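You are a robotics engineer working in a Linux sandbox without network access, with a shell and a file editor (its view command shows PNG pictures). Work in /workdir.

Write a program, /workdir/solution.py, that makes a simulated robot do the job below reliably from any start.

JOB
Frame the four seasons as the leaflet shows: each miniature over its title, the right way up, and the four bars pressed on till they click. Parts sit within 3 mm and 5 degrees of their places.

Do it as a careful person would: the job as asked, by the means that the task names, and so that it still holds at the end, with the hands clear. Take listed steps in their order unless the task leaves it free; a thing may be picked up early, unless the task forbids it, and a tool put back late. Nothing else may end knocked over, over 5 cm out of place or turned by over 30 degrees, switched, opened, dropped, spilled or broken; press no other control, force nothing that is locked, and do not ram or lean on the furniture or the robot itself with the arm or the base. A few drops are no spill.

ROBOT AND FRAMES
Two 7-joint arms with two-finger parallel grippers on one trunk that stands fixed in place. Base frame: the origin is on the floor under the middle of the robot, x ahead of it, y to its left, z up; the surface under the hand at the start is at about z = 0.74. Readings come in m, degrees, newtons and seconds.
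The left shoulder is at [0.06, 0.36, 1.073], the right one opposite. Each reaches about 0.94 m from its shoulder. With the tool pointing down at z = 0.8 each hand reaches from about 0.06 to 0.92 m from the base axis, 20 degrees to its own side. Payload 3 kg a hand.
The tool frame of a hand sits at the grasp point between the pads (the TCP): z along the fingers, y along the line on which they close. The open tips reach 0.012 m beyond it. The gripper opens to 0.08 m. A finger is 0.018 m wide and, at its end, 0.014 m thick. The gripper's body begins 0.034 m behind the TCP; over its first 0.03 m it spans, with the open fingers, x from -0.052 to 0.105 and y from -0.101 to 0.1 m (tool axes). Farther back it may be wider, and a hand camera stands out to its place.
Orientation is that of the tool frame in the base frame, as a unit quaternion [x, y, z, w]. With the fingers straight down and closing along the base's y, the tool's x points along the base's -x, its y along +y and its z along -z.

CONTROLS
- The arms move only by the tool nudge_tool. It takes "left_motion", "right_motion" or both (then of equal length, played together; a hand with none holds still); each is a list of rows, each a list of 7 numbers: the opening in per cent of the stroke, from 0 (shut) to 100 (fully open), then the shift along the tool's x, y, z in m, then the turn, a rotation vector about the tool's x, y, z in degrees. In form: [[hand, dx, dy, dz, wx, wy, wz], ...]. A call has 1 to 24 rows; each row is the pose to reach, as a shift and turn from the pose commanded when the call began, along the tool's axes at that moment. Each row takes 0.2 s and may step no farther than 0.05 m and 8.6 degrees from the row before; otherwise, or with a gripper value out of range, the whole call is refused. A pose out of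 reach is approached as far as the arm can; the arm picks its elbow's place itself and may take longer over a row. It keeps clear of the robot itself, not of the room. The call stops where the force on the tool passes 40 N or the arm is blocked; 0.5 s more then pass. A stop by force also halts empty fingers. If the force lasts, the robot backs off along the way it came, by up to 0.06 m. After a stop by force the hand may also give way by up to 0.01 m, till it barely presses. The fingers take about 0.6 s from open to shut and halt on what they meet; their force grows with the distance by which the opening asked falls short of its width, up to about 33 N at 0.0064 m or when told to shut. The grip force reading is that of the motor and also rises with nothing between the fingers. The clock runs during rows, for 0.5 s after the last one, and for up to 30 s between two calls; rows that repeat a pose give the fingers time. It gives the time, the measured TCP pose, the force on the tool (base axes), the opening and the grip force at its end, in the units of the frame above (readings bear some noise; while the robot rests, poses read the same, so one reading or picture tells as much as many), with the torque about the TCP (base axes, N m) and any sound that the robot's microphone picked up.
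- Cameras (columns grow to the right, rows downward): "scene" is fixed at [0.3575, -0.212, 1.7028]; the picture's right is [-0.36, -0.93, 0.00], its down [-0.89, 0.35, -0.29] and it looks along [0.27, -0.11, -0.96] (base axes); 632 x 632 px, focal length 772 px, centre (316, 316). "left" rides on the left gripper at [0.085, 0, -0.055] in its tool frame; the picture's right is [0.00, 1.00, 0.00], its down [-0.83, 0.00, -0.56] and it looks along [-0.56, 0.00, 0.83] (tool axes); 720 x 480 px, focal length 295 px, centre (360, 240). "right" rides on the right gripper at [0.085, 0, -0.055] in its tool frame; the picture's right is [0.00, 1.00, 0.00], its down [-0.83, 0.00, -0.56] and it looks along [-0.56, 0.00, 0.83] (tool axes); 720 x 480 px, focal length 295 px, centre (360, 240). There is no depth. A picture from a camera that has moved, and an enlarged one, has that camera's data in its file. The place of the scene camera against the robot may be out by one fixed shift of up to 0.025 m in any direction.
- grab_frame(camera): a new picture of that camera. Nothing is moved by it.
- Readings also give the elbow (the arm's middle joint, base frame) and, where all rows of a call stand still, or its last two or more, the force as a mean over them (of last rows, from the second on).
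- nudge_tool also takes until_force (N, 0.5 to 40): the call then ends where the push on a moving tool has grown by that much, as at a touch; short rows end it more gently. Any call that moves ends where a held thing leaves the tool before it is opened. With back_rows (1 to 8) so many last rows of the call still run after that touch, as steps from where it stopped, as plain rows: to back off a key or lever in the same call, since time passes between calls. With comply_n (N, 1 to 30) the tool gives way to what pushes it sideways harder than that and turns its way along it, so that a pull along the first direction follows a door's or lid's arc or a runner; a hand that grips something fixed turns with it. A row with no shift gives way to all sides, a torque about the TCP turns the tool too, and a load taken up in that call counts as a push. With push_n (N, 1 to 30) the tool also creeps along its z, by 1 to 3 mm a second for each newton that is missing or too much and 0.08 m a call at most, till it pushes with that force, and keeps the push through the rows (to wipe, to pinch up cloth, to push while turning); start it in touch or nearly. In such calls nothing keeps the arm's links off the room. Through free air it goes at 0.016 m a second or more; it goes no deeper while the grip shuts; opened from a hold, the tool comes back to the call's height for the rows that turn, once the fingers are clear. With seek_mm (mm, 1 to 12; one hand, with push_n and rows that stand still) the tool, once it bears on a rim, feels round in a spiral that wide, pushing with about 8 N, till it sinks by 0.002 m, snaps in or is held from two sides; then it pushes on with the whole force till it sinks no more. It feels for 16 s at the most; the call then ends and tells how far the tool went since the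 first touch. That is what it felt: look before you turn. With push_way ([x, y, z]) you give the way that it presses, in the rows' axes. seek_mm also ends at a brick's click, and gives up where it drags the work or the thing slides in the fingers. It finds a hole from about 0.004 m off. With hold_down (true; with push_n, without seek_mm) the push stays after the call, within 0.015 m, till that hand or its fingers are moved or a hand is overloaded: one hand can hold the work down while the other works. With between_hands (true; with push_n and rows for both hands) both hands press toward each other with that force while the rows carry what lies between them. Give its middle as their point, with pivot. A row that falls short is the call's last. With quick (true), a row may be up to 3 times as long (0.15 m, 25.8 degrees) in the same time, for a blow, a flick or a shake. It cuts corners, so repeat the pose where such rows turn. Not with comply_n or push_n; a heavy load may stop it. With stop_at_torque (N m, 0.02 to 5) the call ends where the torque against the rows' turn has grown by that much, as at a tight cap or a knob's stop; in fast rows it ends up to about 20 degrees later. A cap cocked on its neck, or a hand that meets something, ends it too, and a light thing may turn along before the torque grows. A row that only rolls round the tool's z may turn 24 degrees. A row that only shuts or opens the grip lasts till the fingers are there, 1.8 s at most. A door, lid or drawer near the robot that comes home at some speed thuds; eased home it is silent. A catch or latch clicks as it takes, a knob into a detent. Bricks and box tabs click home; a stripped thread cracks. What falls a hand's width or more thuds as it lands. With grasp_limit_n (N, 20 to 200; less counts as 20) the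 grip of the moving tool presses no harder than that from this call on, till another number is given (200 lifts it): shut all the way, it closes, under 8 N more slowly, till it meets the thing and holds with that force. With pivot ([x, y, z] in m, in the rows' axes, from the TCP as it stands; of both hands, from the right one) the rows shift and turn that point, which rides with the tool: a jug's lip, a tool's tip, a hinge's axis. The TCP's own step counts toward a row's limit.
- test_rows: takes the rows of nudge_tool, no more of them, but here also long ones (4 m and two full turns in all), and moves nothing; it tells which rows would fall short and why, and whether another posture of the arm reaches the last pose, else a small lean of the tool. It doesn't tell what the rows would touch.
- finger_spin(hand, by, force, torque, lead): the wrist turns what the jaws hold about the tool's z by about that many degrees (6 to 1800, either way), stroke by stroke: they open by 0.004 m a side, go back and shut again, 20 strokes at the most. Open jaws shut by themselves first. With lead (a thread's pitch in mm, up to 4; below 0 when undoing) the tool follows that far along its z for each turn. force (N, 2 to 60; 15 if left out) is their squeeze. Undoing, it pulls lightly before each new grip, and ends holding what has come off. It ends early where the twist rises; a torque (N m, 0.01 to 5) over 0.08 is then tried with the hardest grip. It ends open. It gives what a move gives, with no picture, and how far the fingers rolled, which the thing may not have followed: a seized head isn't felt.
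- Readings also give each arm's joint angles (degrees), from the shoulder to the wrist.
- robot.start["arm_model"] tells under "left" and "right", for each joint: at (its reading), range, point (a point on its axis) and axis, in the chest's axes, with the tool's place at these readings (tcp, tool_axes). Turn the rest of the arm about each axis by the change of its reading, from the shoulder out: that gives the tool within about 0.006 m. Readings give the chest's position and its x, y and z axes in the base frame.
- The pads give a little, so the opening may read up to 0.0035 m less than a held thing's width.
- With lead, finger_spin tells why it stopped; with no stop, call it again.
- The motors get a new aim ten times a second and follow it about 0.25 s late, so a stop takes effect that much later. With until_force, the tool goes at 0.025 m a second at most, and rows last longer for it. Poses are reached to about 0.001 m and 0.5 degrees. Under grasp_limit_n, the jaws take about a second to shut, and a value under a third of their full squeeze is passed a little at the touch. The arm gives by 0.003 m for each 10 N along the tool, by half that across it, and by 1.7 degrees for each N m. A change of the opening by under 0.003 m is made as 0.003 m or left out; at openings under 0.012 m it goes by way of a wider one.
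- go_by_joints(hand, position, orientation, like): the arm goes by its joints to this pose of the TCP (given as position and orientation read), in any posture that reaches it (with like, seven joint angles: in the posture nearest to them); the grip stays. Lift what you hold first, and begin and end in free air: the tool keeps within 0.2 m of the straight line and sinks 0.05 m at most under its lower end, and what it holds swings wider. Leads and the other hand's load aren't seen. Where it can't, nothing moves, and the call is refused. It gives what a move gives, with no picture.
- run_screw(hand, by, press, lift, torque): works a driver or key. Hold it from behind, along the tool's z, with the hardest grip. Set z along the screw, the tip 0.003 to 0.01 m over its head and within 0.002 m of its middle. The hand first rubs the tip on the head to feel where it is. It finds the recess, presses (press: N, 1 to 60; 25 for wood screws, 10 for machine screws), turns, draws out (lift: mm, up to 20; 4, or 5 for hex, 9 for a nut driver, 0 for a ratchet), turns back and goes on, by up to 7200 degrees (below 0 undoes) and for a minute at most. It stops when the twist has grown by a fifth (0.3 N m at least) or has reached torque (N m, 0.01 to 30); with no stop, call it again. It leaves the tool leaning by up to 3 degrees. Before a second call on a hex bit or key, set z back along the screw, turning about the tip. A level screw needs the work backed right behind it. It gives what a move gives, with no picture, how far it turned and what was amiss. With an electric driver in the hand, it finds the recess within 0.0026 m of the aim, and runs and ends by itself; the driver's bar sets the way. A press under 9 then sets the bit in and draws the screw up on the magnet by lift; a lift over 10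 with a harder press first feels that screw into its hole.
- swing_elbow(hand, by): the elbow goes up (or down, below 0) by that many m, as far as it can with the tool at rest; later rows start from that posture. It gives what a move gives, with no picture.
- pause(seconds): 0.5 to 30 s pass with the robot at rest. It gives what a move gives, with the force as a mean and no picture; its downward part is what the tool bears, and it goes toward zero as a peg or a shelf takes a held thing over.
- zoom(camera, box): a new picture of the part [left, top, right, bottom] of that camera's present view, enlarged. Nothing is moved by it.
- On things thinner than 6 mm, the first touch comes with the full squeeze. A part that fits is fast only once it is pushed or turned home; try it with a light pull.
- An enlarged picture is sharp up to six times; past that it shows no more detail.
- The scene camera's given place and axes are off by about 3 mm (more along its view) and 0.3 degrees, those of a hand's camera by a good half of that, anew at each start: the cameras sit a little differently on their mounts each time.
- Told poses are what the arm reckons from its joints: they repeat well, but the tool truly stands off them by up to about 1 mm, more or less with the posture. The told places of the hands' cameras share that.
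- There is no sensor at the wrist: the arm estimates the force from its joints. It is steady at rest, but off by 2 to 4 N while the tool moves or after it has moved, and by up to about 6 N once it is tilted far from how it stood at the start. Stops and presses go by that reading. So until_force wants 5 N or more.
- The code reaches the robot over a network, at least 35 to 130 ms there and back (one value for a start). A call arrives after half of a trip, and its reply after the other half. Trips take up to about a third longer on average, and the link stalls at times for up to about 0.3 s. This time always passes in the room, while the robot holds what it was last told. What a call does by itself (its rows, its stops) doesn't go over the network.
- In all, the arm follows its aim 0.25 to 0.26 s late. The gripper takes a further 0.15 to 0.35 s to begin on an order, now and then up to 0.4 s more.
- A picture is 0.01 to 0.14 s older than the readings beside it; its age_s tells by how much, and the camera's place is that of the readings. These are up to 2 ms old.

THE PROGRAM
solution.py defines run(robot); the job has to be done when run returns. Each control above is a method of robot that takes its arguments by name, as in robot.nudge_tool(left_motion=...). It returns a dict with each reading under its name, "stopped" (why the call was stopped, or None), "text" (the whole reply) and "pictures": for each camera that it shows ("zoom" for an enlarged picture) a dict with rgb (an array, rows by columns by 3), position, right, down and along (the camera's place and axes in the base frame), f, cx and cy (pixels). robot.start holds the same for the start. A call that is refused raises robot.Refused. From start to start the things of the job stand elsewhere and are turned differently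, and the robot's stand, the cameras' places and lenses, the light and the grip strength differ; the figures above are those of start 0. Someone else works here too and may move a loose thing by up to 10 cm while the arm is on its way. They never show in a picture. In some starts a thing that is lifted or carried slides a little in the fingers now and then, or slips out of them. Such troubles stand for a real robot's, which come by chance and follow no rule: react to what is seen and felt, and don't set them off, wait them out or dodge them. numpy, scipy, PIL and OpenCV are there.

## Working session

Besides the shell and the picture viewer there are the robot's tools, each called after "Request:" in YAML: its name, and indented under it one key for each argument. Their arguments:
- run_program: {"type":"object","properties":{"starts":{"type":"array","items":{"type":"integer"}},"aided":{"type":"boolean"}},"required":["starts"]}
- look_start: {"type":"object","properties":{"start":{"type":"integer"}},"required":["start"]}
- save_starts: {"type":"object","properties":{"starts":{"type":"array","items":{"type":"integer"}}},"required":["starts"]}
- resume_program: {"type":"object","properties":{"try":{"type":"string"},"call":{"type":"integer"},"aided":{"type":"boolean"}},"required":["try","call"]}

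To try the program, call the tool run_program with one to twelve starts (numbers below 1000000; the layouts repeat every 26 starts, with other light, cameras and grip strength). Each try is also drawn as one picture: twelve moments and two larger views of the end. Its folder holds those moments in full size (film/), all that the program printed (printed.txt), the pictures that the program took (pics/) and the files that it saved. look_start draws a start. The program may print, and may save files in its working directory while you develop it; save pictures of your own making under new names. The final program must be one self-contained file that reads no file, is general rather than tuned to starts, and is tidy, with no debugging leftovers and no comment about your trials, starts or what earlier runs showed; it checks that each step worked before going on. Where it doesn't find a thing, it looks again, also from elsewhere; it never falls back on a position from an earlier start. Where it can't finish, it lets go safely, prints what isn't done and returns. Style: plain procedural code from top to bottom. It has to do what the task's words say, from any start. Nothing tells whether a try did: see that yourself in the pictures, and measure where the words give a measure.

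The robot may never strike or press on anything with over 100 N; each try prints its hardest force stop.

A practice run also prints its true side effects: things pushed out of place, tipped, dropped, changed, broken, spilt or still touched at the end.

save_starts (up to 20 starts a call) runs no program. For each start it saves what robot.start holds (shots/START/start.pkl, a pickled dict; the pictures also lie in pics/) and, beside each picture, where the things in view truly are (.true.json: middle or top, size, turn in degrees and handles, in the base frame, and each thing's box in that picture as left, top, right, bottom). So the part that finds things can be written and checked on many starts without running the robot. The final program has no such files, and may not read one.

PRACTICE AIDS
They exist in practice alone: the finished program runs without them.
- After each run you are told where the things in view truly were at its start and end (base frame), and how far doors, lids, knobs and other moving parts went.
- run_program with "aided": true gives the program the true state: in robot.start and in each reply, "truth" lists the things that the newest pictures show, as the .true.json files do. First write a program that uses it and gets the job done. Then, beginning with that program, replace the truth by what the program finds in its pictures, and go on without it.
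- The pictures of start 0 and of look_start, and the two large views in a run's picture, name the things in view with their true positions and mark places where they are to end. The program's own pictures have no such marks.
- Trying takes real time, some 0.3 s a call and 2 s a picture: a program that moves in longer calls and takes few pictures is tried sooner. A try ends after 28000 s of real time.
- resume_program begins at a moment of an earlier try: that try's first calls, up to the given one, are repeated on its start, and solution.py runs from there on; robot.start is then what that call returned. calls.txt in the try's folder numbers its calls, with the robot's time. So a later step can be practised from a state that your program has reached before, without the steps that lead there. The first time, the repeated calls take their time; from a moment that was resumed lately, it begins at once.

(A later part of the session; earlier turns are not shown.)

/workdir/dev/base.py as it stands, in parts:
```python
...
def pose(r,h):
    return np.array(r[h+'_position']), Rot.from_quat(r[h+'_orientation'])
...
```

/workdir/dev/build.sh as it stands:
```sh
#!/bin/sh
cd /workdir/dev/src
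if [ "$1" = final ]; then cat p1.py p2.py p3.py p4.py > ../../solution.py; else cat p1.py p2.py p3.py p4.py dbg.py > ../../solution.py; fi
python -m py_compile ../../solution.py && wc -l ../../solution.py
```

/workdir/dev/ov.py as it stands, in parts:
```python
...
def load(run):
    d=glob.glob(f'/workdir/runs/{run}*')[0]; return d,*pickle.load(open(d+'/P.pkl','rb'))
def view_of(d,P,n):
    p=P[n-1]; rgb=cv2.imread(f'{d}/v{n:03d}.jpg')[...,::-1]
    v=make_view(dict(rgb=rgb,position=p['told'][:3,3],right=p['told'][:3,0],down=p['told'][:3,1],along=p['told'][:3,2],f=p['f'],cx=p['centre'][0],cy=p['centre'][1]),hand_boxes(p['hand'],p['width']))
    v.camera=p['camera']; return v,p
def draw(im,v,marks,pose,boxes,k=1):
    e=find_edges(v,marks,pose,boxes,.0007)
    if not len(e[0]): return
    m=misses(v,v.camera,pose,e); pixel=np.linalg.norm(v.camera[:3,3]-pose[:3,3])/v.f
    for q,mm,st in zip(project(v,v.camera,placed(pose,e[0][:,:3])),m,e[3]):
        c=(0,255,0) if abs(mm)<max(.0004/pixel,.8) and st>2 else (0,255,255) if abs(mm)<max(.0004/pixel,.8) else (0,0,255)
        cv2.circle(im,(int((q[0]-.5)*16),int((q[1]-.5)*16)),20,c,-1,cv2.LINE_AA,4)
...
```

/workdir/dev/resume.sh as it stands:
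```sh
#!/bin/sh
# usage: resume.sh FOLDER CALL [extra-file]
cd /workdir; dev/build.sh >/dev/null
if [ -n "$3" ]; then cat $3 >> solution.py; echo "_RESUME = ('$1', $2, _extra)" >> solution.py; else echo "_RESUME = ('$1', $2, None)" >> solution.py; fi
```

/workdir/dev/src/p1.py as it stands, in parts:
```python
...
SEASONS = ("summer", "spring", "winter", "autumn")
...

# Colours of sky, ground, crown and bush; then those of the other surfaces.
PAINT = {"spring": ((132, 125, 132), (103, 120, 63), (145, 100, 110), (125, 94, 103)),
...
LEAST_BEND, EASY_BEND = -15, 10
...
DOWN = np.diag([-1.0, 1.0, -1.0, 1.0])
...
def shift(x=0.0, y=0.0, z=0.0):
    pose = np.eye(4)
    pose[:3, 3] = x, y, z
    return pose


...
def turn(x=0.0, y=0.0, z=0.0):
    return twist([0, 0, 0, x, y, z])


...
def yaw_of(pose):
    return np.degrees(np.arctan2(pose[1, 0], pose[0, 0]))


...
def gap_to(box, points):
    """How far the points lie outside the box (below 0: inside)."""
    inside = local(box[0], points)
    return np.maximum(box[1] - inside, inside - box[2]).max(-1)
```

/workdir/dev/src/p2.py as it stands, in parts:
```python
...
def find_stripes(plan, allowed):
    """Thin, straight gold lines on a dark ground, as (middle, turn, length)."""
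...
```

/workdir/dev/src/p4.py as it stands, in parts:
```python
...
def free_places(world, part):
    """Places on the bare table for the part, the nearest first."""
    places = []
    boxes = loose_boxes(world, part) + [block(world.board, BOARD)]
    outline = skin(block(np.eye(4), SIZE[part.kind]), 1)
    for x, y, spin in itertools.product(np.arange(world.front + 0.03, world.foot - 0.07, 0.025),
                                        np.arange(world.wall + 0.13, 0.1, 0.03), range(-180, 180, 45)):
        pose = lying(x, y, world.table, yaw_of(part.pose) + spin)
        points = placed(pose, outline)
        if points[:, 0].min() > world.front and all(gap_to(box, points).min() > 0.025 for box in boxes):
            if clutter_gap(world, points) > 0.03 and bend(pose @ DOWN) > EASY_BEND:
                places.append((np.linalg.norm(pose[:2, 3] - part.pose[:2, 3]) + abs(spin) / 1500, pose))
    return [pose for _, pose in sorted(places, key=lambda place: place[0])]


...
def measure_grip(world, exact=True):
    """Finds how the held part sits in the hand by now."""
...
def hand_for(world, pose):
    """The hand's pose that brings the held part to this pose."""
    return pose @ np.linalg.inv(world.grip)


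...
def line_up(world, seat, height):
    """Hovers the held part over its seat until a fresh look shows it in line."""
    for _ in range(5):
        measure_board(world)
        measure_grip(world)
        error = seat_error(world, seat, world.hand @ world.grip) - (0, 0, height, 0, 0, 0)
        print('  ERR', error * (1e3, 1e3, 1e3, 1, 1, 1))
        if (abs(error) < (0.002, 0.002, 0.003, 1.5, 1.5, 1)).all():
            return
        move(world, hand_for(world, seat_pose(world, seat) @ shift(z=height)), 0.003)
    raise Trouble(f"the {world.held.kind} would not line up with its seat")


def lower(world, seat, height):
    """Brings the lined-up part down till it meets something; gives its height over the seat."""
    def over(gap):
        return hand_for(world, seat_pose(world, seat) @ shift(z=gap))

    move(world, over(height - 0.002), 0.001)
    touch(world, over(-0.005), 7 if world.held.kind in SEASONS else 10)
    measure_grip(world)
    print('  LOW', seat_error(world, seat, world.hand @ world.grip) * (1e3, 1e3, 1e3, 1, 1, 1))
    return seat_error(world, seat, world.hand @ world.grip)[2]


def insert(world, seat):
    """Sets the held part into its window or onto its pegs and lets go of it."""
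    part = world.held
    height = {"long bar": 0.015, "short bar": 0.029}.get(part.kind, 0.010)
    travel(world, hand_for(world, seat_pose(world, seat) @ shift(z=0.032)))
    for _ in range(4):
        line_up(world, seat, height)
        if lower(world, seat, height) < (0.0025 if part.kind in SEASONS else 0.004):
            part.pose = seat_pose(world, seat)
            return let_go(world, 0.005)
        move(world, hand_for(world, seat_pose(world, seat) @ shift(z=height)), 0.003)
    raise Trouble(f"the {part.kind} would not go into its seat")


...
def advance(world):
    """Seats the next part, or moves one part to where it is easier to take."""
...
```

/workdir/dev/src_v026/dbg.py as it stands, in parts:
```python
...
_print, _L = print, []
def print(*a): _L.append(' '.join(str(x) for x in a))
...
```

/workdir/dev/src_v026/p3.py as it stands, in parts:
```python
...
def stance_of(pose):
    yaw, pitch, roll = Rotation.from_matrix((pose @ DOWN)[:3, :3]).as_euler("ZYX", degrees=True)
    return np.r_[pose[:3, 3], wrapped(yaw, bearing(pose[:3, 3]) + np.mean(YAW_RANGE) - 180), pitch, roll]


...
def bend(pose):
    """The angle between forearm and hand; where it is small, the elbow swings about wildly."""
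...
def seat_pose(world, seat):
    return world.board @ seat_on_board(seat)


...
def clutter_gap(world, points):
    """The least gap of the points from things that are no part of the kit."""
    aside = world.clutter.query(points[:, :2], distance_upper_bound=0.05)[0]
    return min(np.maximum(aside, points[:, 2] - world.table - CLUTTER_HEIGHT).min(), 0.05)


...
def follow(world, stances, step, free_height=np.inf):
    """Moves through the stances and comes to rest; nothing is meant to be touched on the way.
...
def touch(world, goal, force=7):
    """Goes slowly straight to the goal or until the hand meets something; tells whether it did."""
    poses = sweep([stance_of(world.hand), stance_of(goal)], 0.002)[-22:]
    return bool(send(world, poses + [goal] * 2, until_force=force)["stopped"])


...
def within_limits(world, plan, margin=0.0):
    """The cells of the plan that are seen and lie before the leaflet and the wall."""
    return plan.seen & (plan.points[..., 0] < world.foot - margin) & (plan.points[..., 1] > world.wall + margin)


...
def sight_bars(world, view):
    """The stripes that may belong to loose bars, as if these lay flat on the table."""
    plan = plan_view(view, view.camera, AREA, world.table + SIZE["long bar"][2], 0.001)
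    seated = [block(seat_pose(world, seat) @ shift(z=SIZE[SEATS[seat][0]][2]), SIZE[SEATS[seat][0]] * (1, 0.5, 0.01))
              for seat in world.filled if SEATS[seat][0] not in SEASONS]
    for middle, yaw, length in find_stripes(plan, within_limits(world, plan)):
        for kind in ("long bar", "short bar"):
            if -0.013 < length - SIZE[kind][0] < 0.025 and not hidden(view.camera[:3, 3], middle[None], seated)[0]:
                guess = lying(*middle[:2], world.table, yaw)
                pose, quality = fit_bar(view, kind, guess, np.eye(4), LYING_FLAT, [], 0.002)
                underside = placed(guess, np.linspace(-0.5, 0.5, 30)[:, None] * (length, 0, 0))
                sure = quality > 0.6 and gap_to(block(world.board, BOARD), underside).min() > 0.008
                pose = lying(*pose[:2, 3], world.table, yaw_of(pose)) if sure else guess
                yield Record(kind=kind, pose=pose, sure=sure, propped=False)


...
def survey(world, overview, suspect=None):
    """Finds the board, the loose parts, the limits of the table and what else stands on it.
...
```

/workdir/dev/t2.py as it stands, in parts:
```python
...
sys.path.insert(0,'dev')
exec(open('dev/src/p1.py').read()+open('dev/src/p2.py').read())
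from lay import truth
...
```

View /workdir/dev/a.png

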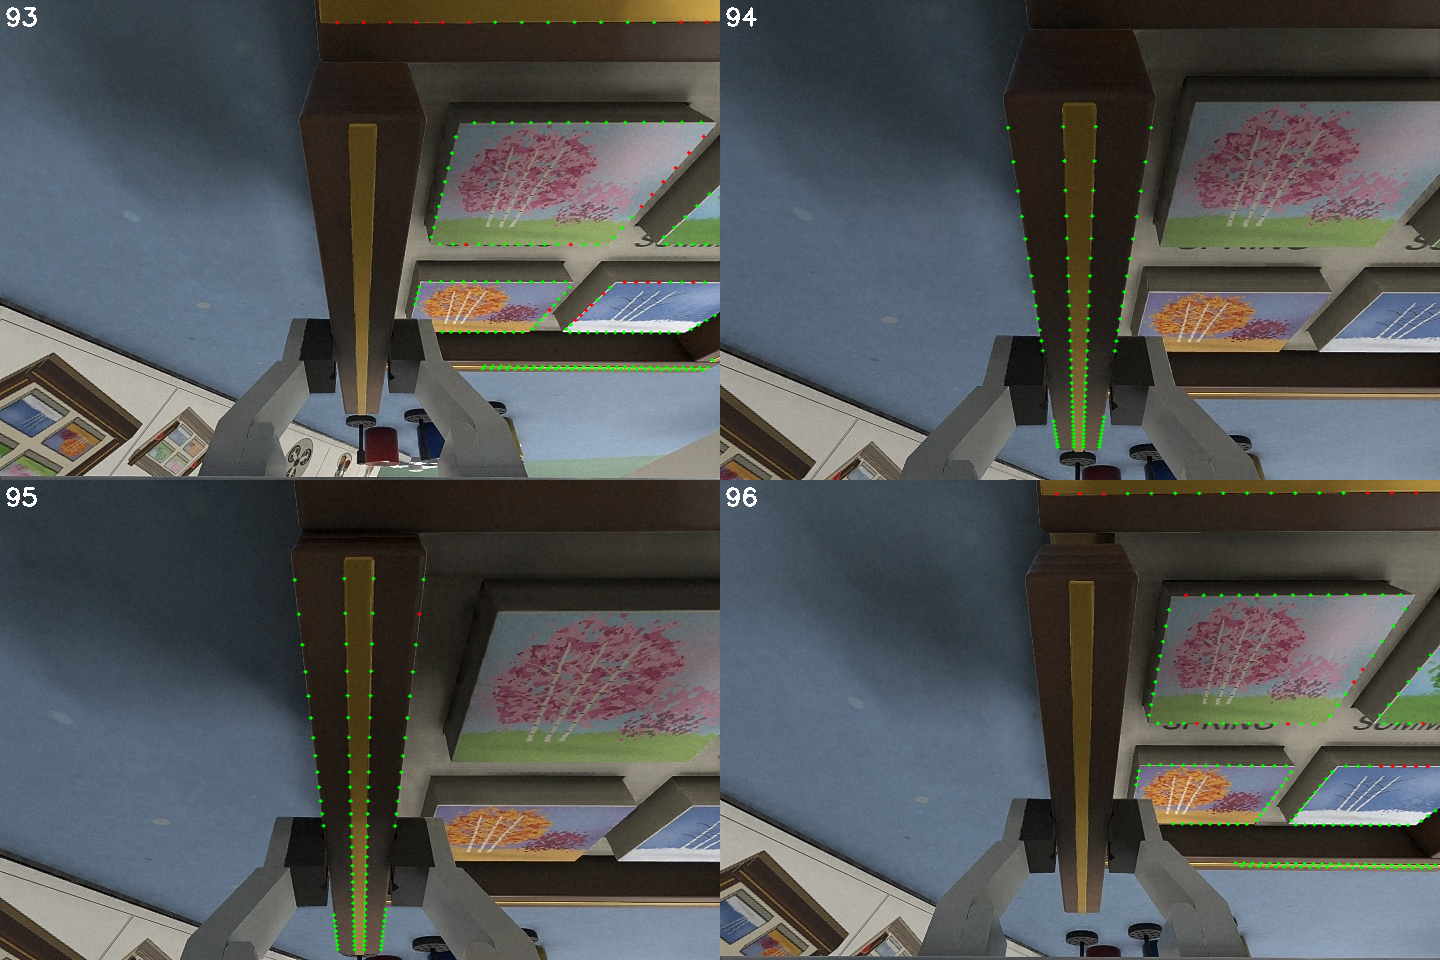

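```bash
cd /workdir; cat > dev/t21.py <<'E'
import sys; sys.argv=['x']; exec(open('/workdir/dev/ov.py').read().split("if __name__")[0])
d,P,F=load('027_start11'); v,p=view_of(d,P,80); im=v.rgb[...,::-1].astype('u1').copy()
for k,who,cam,pose,guess,*rest in F:
    if k==80 and who=='sight_bars': draw(im,v,rest[0],pose,rest[1]); print(pose[:3,3],yaw_of(pose))
cv2.imwrite('/workdir/dev/a.png',im)
E
python dev/t21.py; grep -h "^survey" runs/027_start*/log.txt | awk '{print $8}' | sort | uniq -c | tr '\n' ' '
```

```text
[ 0.9  -0.33  0.74] 91.79486297849066
[0.73 0.04 0.74] -17.13510212490817
     17 0.881      16 0.883      13 0.885       6 0.899      11 0.931       1 0.933       1 0.935      40 0.937       2 0.939       1 0.941 
```

View /workdir/dev/a.png

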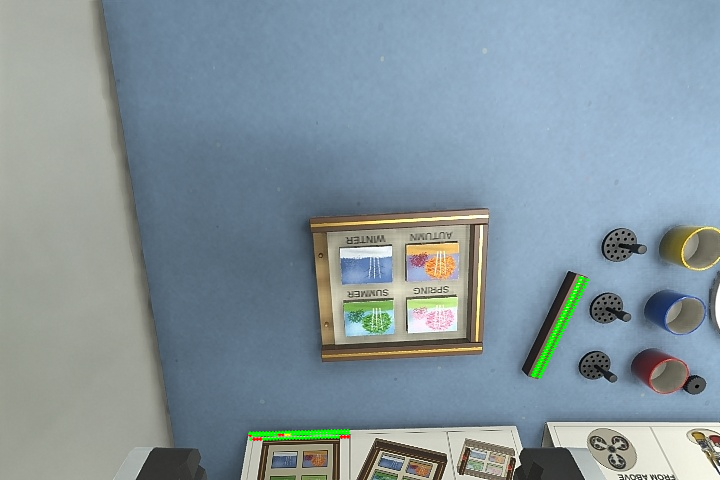

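```bash
cd /workdir; for s in 5 11 6 13; do echo == $s; grep -E "^survey|^next_move|^pick.*long" runs/027_start$s/log.txt | awk '/^survey/{printf "foot %s | ", $8; next} /long/{print substr($0,1,90)}' | tail -9 | sed 's/  */ /g' | cut -c1-170; done; ls runs/027_start11/film | head -20
```

```text
== 5
foot 0.885 | foot 0.885 | foot 0.883 | foot 0.885 | foot 0.885 | foot 0.885 | foot 0.885 | foot 0.885 | foot 0.885 | next_move [0.0s] seat 5 long bar [180. 0. 0.] place N
pick [0.4s] long bar w=0.0173 stance [ 0.81 -0.24 0.78 87.04 0.45 -0.18] grip [-0.81 -0.
foot 0.885 | next_move [0.8s] seat 4 long bar [180. 0. -21.] place (0.801,-0.376,0.7392,-135)
pick [0.3s] long bar w=0.0175 stance [ 0.85 -0.21 0.78 90.01 -0.03 -20.85] grip [ 0.
foot 0.885 | next_move [0.0s] seat 4 long bar [180. 0. 0.] place None
pick [0.2s] long bar w=0.0173 stance [ 0.78 -0.4 0.78 44.7 0.22 0.13] grip [-0.4 -0.
foot 0.885 | foot 0.885 | foot 0.885 | 
== 11
foot 0.881 | foot 0.881 | foot 0.881 | foot 0.881 | foot 0.881 | foot 0.881 | foot 0.881 | next_move [0.0s] seat 5 long bar [180. 0. 0.] place None
pick [0.3s] long bar w=0.0173 stance [ 0.81 -0.22 0.78 90.95 0.39 -0.1 ] grip [-1.01 -0.
foot 0.881 | next_move [0.9s] seat 4 long bar [ 0. 0. -21.] place (0.797,-0.344,0.7396,180)
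pick [0.3s] long bar w=0.0175 stance [ 0.85 -0.21 0.78 90.18 -0.29 -21.07] grip [-0.
foot 0.899 | next_move [0.0s] seat 4 long bar [180. 0. 0.] place None
pick TROUBLE the long bar is no longer where it was
foot 0.899 | next_move [0.0s] seat 4 long bar [180. 0. 0.] place None
pick [0.4s] long bar w=0.0173 stance [ 0.73 -0.33 0.78 179.38 0.15 -0.11] grip [-0.
foot 0.899 | foot 0.899 | foot 0.899 | foot 0.899 | 
== 6
foot 0.883 | foot 0.883 | foot 0.883 | foot 0.883 | foot 0.883 | foot 0.883 | foot 0.883 | next_move [0.0s] seat 5 long bar [180. 0. 0.] place None
pick [0.3s] long bar w=0.0173 stance [ 0.81 -0.23 0.78 88.37 0.19 0.13] grip [ 0.29 -0.
foot 0.883 | next_move [0.5s] seat 4 long bar [ 0. 0. -21.] place (0.803,-0.402,0.7399,87)
pick [0.8s] long bar w=0.0175 stance [ 0.85 -0.19 0.78 86.4 -0.34 -20.72] grip [ 0.
foot 0.883 | next_move [0.0s] seat 4 long bar [180. 0. 0.] place None
pick [0.4s] long bar w=0.0173 stance [ 0.8 -0.37 0.78 -93.77 -0.08 -0.32] grip [-0.
foot 0.883 | foot 0.883 | foot 0.883 | 
== 13
foot 0.941 | foot 0.937 | foot 0.937 | foot 0.937 | foot 0.937 | foot 0.937 | foot 0.937 | next_move [0.5s] seat 5 long bar [180. 0. -15.] place (0.799,-0.194,0.7404,-88)
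pick [0.8s] long bar w=0.0172 stance [ 0.83 -0.07 0.78 91.86 0.02 -15.02] grip [ 0.
foot 0.937 | next_move [0.0s] seat 5 long bar [180. 0. 0.] place None
pick [0.3s] long bar w=0.0172 stance [ 0.8 -0.23 0.78 91.81 0.12 -0.15] grip [-0.02 -0.
foot 0.937 | next_move [0.4s] seat 4 long bar [180. 0. -15.] place (0.822,-0.224,0.7404,-90)
pick [0.7s] long bar w=0.0172 stance [ 0.87 -0.21 0.78 89.79 -0.12 -14.69] grip [-0.
foot 0.937 | next_move [0.0s] seat 4 long bar [180. 0. 0.] place None
pick [0.3s] long bar w=0.0172 stance [ 0.82 -0.26 0.78 89.68 0.17 0.1 ] grip [-0.51 -0.
foot 0.937 | foot 0.935 | foot 0.937 | 
00_0s.png
01_33s.png
02_66s.png
03_93s.png
04_124s.png
05_157s.png
06_216s.png
07_270s.png
08_340s.png
09_427s.png
10_530s.png
11_632s.png
```

```bash
cd /workdir; grep -n -B4 "place (0.797,-0.344" runs/027_start11/log.txt | cut -c1-100; cat > dev/x2.py <<'E'

def _extra(world, *a):
    _s = send
    def send2(world, poses, **o):
        for k in range(0, len(poses), 24 if o else 6):
            r = _s(world, poses[k:k + (24 if o else 6)], **o)
            if on:
                t = [t for t in world.robot.grab_frame(camera='scene')['truth'] if 'leaflet' in str(t.get('name'))]
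                _print(np.round(stance_of(world.hand), 3).tolist(), world.width, [(x.get('middle'), x.get('turn')) for x in t][:1])
        return r
    globals()['send'] = send2
    on = False
    survey(world, *a); on = True
    advance(world)
E
cat shots/8/pics/*scene*.true.json | head -c 600
```

```text
105-  t=340.3 row 20 (right hand): the force on the tool changed by as much as ['heard: snap'] F=[-0
106-  PRESS True [ 0.96 -0.11  0.55]
107-@181 survey
108-survey [3.6s] board (0.671,-0.185,0.7396,-87) wall -0.534 foot 0.881 front 0.342 clutter 1699 lo
109:next_move [0.9s] seat 4 long bar [  0.   0. -21.] place (0.797,-0.344,0.7396,180)
{"time_s": 0.0, "things": [{"name": "frame backboard", "centre": [0.602, -0.305, 0.752], "size": [0.224, 0.194, 0.024], "yaw": -88.0, "tilt": 0, "foot_top_z": [0.74, 0.764], "box": [201, 248, 400, 430]}, {"name": "autumn miniature", "centre": [0.424, -0.451, 0.748], "size": [0.068, 0.048, 0.016], "yaw": -37.0, "tilt": 0, "foot_top_z": [0.74, 0.756], "box": [411, 414, 454, 460]}, {"name": "winter miniature", "centre": [0.604, -0.491, 0.748], "size": [0.068, 0.048, 0.016], "yaw": 14.0, "tilt": 0, "foot_top_z": [0.74, 0.756], "box": [406, 277, 462, 338]}, {"name": "spring miniature", "centre": [0
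```

```bash
cd /workdir; cat > dev/x2.py <<'E'

def _extra(world, *a):
    _s = send; last = [None, None]
    def send2(world, poses, **o):
        r = _s(world, poses, **o)
        if on:
            t = world.robot.grab_frame(camera='scene')['truth']; t = t['things'] if isinstance(t, dict) else t
            now = [(x['centre'], x['yaw']) for x in t if 'frame leaflet' in x['name']]
            import sys
            _print(sys._getframe(1).f_code.co_name, sys._getframe(2).f_code.co_name, len(poses), np.round(stance_of(world.hand), 3).tolist(), now if now != last[0] else '')
            last[0] = now
        return r
    globals()['send'] = send2
    on = False
    survey(world, *a); on = True
    advance(world)
E
dev/resume.sh 027_start11 181 dev/x2.py
```

```text
(no output)
```

Request:
resume_program:
  try: "027_start11"
  call: 181
  aided: true

```text
start 11: the program ran to its end; ended at 397 s after 44 calls; force stops 0; side effects: none; picture: runs/028_start11/film.png
truly, at the start (base frame, m): frame backboard middle [0.671, -0.185, 0.752], turned -87.0 degrees; autumn miniature middle [0.453, -0.198, 0.748], turned -109.0 degrees; winter miniature middle [0.65, -0.391, 0.748], turned -39.0 degrees; spring miniature middle [0.754, -0.431, 0.748], turned -96.0 degrees; summer miniature middle [0.829, -0.411, 0.748], turned 88.0 degrees; long frame bar middle [0.812, -0.191, 0.752], turned -89.0 degrees; short frame bar middle [0.633, -0.028, 0.752], turned -86.0 degrees; long frame bar middle [0.853, -0.21, 0.752], turned -90.0 degrees; short frame bar middle [0.728, 0.037, 0.752], turned -107.0 degrees; blue rinsing cup middle [0.703, 0.195, 0.762], turned 90.0 degrees; yellow rinsing cup middle [0.615, 0.195, 0.762], turned 90.0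 degrees; rinsing grid middle [0.703, 0.112, 0.767], turned 90.0 degrees; rinsing grid middle [0.615, 0.112, 0.767], turned 90.0 degrees; red rinsing cup middle [0.791, 0.195, 0.762], turned 90.0 degrees; rinsing grid middle [0.791, 0.112, 0.767], turned 90.0 degrees; black thumb nut middle [0.82, 0.265, 0.748], turned 90.0 degrees
truly, at the end (base frame, m): frame backboard middle [0.671, -0.185, 0.752], turned -87.0 degrees; autumn miniature middle [0.636, -0.143, 0.762], turned -87.0 degrees; winter miniature middle [0.64, -0.23, 0.762], turned -87.0 degrees; spring miniature middle [0.708, -0.139, 0.762], turned -87.0 degrees; summer miniature middle [0.712, -0.226, 0.762], turned -87.0 degrees; long frame bar middle [0.583, -0.19, 0.766], turned -87.0 degrees; short frame bar middle [0.633, -0.028, 0.752], turned -86.0 degrees; long frame bar middle [0.791, -0.344, 0.752], turned 1.0 degrees; short frame bar middle [0.728, 0.037, 0.752], turned -107.0 degrees; frame leaflet middle [0.997, -0.199, 0.873], turned -88.0 degrees; yellow rinsing cup middle [0.615, 0.195, 0.762], turned 90.0 degrees; brush washer base middle [0.675, 0.35, 0.758], turned -90.0 degrees; red ringed brush middle [0.67, 0.483, 0.761], turned -90.0 degrees; yellow ringed brush middle [0.67, 0.514, 0.761], turned -90.0 degrees
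set_opening pick 4 [0.618, -0.24, 1.24, 0.317, 14.802, 0.038] []
follow follow 14 [0.828, -0.212, 0.875, 86.896, 0.529, -20.249] [([0.98, -0.201, 0.873], -91.0)]
follow follow 7 [0.836, -0.211, 0.803, 90.103, 0.0, -21.0] 
follow follow 7 [0.846, -0.206, 0.78, 90.04, -0.104, -20.875] 
touch pick 12 [0.851, -0.206, 0.765, 90.04, -0.104, -20.875] 
set_opening pick 4 [0.851, -0.206, 0.765, 90.04, -0.104, -20.875] 
set_opening pick 4 [0.851, -0.206, 0.765, 90.04, -0.104, -20.875] 
follow follow 7 [0.851, -0.206, 0.777, 90.04, -0.104, -20.875] 
follow follow 24 [0.797, -0.344, 0.836, 170.526, -0.781, -2.163] 
follow follow 9 [0.797, -0.344, 0.784, 180.177, -0.845, 0.057] [([0.996, -0.199, 0.873], -88.0)]
follow follow 5 [0.797, -0.344, 0.775, 180.127, -0.774, 0.059] 
touch set_aside 10 [0.796, -0.344, 0.773, 180.116, -0.458, -0.23] 
set_opening let_go 4 [0.796, -0.344, 0.773, 180.116, -0.458, -0.23] [([0.997, -0.199, 0.873], -88.0)]
follow follow 9 [0.796, -0.344, 0.813, 180.116, -0.458, -0.23] 

END filled [0, 1, 2, 3, 5] elbow [0.087, 26.6, 2.0] cpu 6
```

```bash
cd /workdir; python - <<'E'
p='dev/src/p4.py'; s=open(p).read()
s=s.replace("""        if points[:, 0].min() > world.front and all(gap_to(box, points).min() > 0.025 for box in boxes):
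            if clutter_gap(world, points) > 0.03 and bend(pose @ DOWN) > EASY_BEND:
""","""        low, high = points.min(0), points.max(0)
        inside = low[0] > world.front and high[0] < world.foot - 0.03 and low[1] > world.wall + 0.03
        if inside and all(gap_to(box, points).min() > 0.025 for box in boxes):
            if clutter_gap(world, points) > 0.03 and bend(pose @ DOWN) > EASY_BEND:
""")
old=s[s.index("def lower(world"):s.index("    measure_grip(world)\n    print('  LOW'")]
new='''def lower(world, seat, height):
    """Brings the lined-up part down till it meets something; gives its height over the seat."""
    def over(gap, slide, dip):
        way = np.sign(world.grip[0, 0])
        return hand_for(world, seat_pose(world, seat) @ shift(way * slide, 0, gap) @ turn(y=way * dip))

    steps = END_FIRST if world.held.kind == "short bar" else ((height - 0.002, 0, 0),)
    follow(world, [stance_of(world.hand)] + [stance_of(over(*step)) for step in steps], 0.001)
    touch(world, over(-0.005, steps[-1][1], 0), 7 if world.held.kind in SEASONS else 10)
'''
s=s.replace(old,new)
s=s.replace('''"short bar": 0.029}''','''"short bar": 0.031}''')
open(p,'w').write(s)
p='dev/src/p1.py'; s=open(p).read()
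s=s.replace('''# Colours of sky''','''# A short bar has little play between the long ones: one end dips in first and is slid up to its
# neighbour, then the other follows. Steps of height, slide toward that end, and dip.
END_FIRST = ((0.030, -0.0015, 3), (0.024, -0.0015, 3), (0.024, 0.0014, 3), (0.020, 0.0008, 0))

# Colours of sky''')
open(p,'w').write(s)
p='dev/src/p3.py'; s=open(p).read()
s=s.replace("find_stripes(plan, within_limits(world, plan))","find_stripes(plan, within_limits(world, plan, 0.008))")
s=s.replace("yield Record(kind=kind, pose=pose, sure=sure, propped=False)","yield Record(kind=kind, pose=pose, sure=sure, propped=False)")
open(p,'w').write(s)
E
for s in 7 9; do grep -B3 -A9 "left the tool" runs/027_start$s/log.txt | grep -vE "tuck|seek_face|left the tool" | cut -c1-200; done; grep -n "@.*insert" runs/027_start13/log.txt | tail -2;  grep -n "@.*insert" runs/027_start9/log.txt | tail -2
```

```text
  fit measure_loose pic34 q=0.96 d=[-0.22 -0.66 -1.26 -0.17  0.04  0.17]
  grip winter pic35 edge q=0.86 w=0.0672 d=[-0.95 -0.26  0.7   0.12 -0.2  -0.25]
pick [0.5s] winter w=0.0672 stance [ 0.73 -0.48  0.77 54.34 15.96  0.19] grip [-0.95 -0.26  0.7   0.12 -0.2  -0.25]
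@124 survey
  face inspect pic37 q=0.98 d=[ 1.23  1.08 -1.96  2.13 -2.05  0.29]
inspect [0.2s] winter found True sure True propped False (0.724,-0.478,0.7399,142) tilt 0.0 pic37
survey [6.0s] board (0.593,-0.259,0.7399,157) wall -0.580 foot 0.937 front 0.344 clutter 3738 lon(0.849,-0.246,0.7399,79) lon(0.769,-0.227,0.7399,-94) sho(0.755,-0.002,0.7399,-11) sho(0.780,-0.079,0.7
next_move [0.0s] seat 2 winter [0. 0. 0.] place None
  face measure_loose pic38 q=0.98 d=[0.05 0.92 0.31 0.02 0.06 0.04]
  grip winter pic39 edge q=0.71 w=0.0471 d=[-0.44 -0.23  0.81  0.12 -0.25 -0.04]
pick [0.5s] winter w=0.0471 stance [  0.72  -0.47   0.77 142.41  -0.03  -0.04] grip [-0.44 -0.23  0.81  0.12 -0.25 -0.04]
@139 insert
survey [3.2s] board (0.693,-0.204,0.7396,-83) wall -0.534 foot 0.937 front 0.348 clutter 1617 lon(0.822,-0.348,0.7396,47) sho(0.722,0.024,0.7396,1) sho(0.699,-0.033,0.7396,-4)
next_move [0.0s] seat 4 long bar [180.   0.   0.] place None
  bar measure_loose pic85 q=0.97 d=[-1.34  0.04  0.56  0.02 -0.29  0.03]
@301 survey
  bar triangulate pic87 q=0.96 d=[ 0.37 -0.   -0.24 -0.03  0.03 -0.03]
inspect [1.7s] long bar found True sure True propped False (0.821,-0.348,0.7396,47) tilt 0.0 pic87
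survey [4.4s] board (0.693,-0.204,0.7396,-83) wall -0.534 foot 0.937 front 0.344 clutter 1641 lon(0.821,-0.348,0.7396,47) sho(0.722,0.024,0.7396,1) sho(0.699,-0.033,0.7396,-4)
next_move [0.0s] seat 4 long bar [180.   0.   0.] place None
  bar measure_loose pic88 q=0.97 d=[-0.15 -0.38  0.84  0.03 -0.33  0.01]
  grip long bar pic89 edge q=0.99 w=0.0172 d=[ 0.17 -0.13  1.73 -0.04 -0.58 -0.06]
pick [0.2s] long bar w=0.0172 stance [ 0.8  -0.37  0.78 46.94  0.34 -0.01] grip [ 0.17 -0.13  1.73 -0.04 -0.58 -0.06]
@315 insert
153:@290 insert
185:@338 insert
201:@344 insert
227:@382 insert
```

```bash
cd /workdir; dev/resume.sh 027_start13 290
```

```text
(no output)
```

Request:
resume_program:
  try: "027_start13"
  call: 290

```text
start 13: the program ran to its end; ended at 652 s after 46 calls; force stops 0; side effects: none; picture: runs/029_start13/film.png
truly, at the start (base frame, m): frame backboard middle [0.653, -0.186, 0.752], turned -95.0 degrees; autumn miniature middle [0.579, -0.359, 0.748], turned -78.0 degrees; winter miniature middle [0.657, -0.42, 0.748], turned 79.0 degrees; spring miniature middle [0.792, -0.468, 0.748], turned -24.0 degrees; summer miniature middle [0.824, -0.291, 0.748], turned 86.0 degrees; long frame bar middle [0.837, -0.11, 0.752], turned -88.0 degrees; short frame bar middle [0.718, -0.031, 0.752], turned -93.0 degrees; long frame bar middle [0.876, -0.209, 0.752], turned -90.0 degrees; short frame bar middle [0.676, 0.023, 0.752], turned -93.0 degrees; rinsing grid middle [0.665, 0.112, 0.767], turned 90.0 degrees; yellow rinsing cup middle [0.665, 0.195, 0.762], turned 90.0 degrees; rinsing grid middle [0.753, 0.112, 0.767], turned 90.0 degrees; blue rinsing cup middle [0.753, 0.195, 0.762], turned 90.0 degrees; rinsing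 grid middle [0.841, 0.112, 0.767], turned 90.0 degrees; red rinsing cup middle [0.841, 0.195, 0.762], turned 90.0 degrees; brush washer base middle [0.725, 0.35, 0.758], turned -90.0 degrees
truly, at the end (base frame, m): frame backboard middle [0.653, -0.186, 0.752], turned -95.0 degrees; autumn miniature middle [0.624, -0.14, 0.762], turned -94.0 degrees; winter miniature middle [0.617, -0.226, 0.762], turned -95.0 degrees; spring miniature middle [0.695, -0.146, 0.762], turned -95.0 degrees; summer miniature middle [0.688, -0.232, 0.762], turned -95.0 degrees; long frame bar middle [0.565, -0.178, 0.766], turned -95.0 degrees; short frame bar middle [0.645, -0.288, 0.766], turned -95.0 degrees; long frame bar middle [0.741, -0.193, 0.766], turned -95.0 degrees; short frame bar middle [0.662, -0.083, 0.766], turned -95.0 degrees; yellow rinsing cup middle [0.665, 0.195, 0.762], turned 90.0 degrees

END filled [0, 1, 2, 3, 5, 4, 7, 6] elbow [0.106, 64.8, 1.0] cpu 10
```

```bash
cd /workdir; grep -E "ERR|LOW|SEATED|PRESS|t=" runs/029_start13/log.txt | sed 's/  */ /g; s/(right hand): the force on the tool changed by as much as//' | cut -c1-130
```

```text
 ERR [ 1.45 1.26 0.12 -0.27 0.02 0.06]
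 t=569.9 row 15  [] F=[-1.3, -2.0, 1.0] w=0.017
 LOW [-0.19 -0.02 0.44 -0.07 -0.39 -0.16]
SEATED [-0.68 0.13 1.31 -0.05 1.03 -0.21]
 t=582.7 row 21  ['heard: snap'] F=[-1.0, -2.1, 4.1] w=0.0
 PRESS True [ 1.26 0.1 -0.46]
 ERR [ 0.09 0.43 0.14 0.35 0.01 -0.3 ]
 t=628.1 row 14  [] F=[-1.8, -2.0, 0.6] w=0.017
 LOW [ 0.11 -0.11 1.7 -0.58 -0.56 0.06]
SEATED [-0.5 0.1 0.79 -0.04 1.52 -0.05]
 t=642.3 row 22  ['heard: snap'] F=[-3.9, -1.4, 4.4] w=0.0
 PRESS True [ 0.68 0.16 -0.33]
```

```bash
cd /workdir; dev/build.sh
```

```text
1633 ../../solution.py
```

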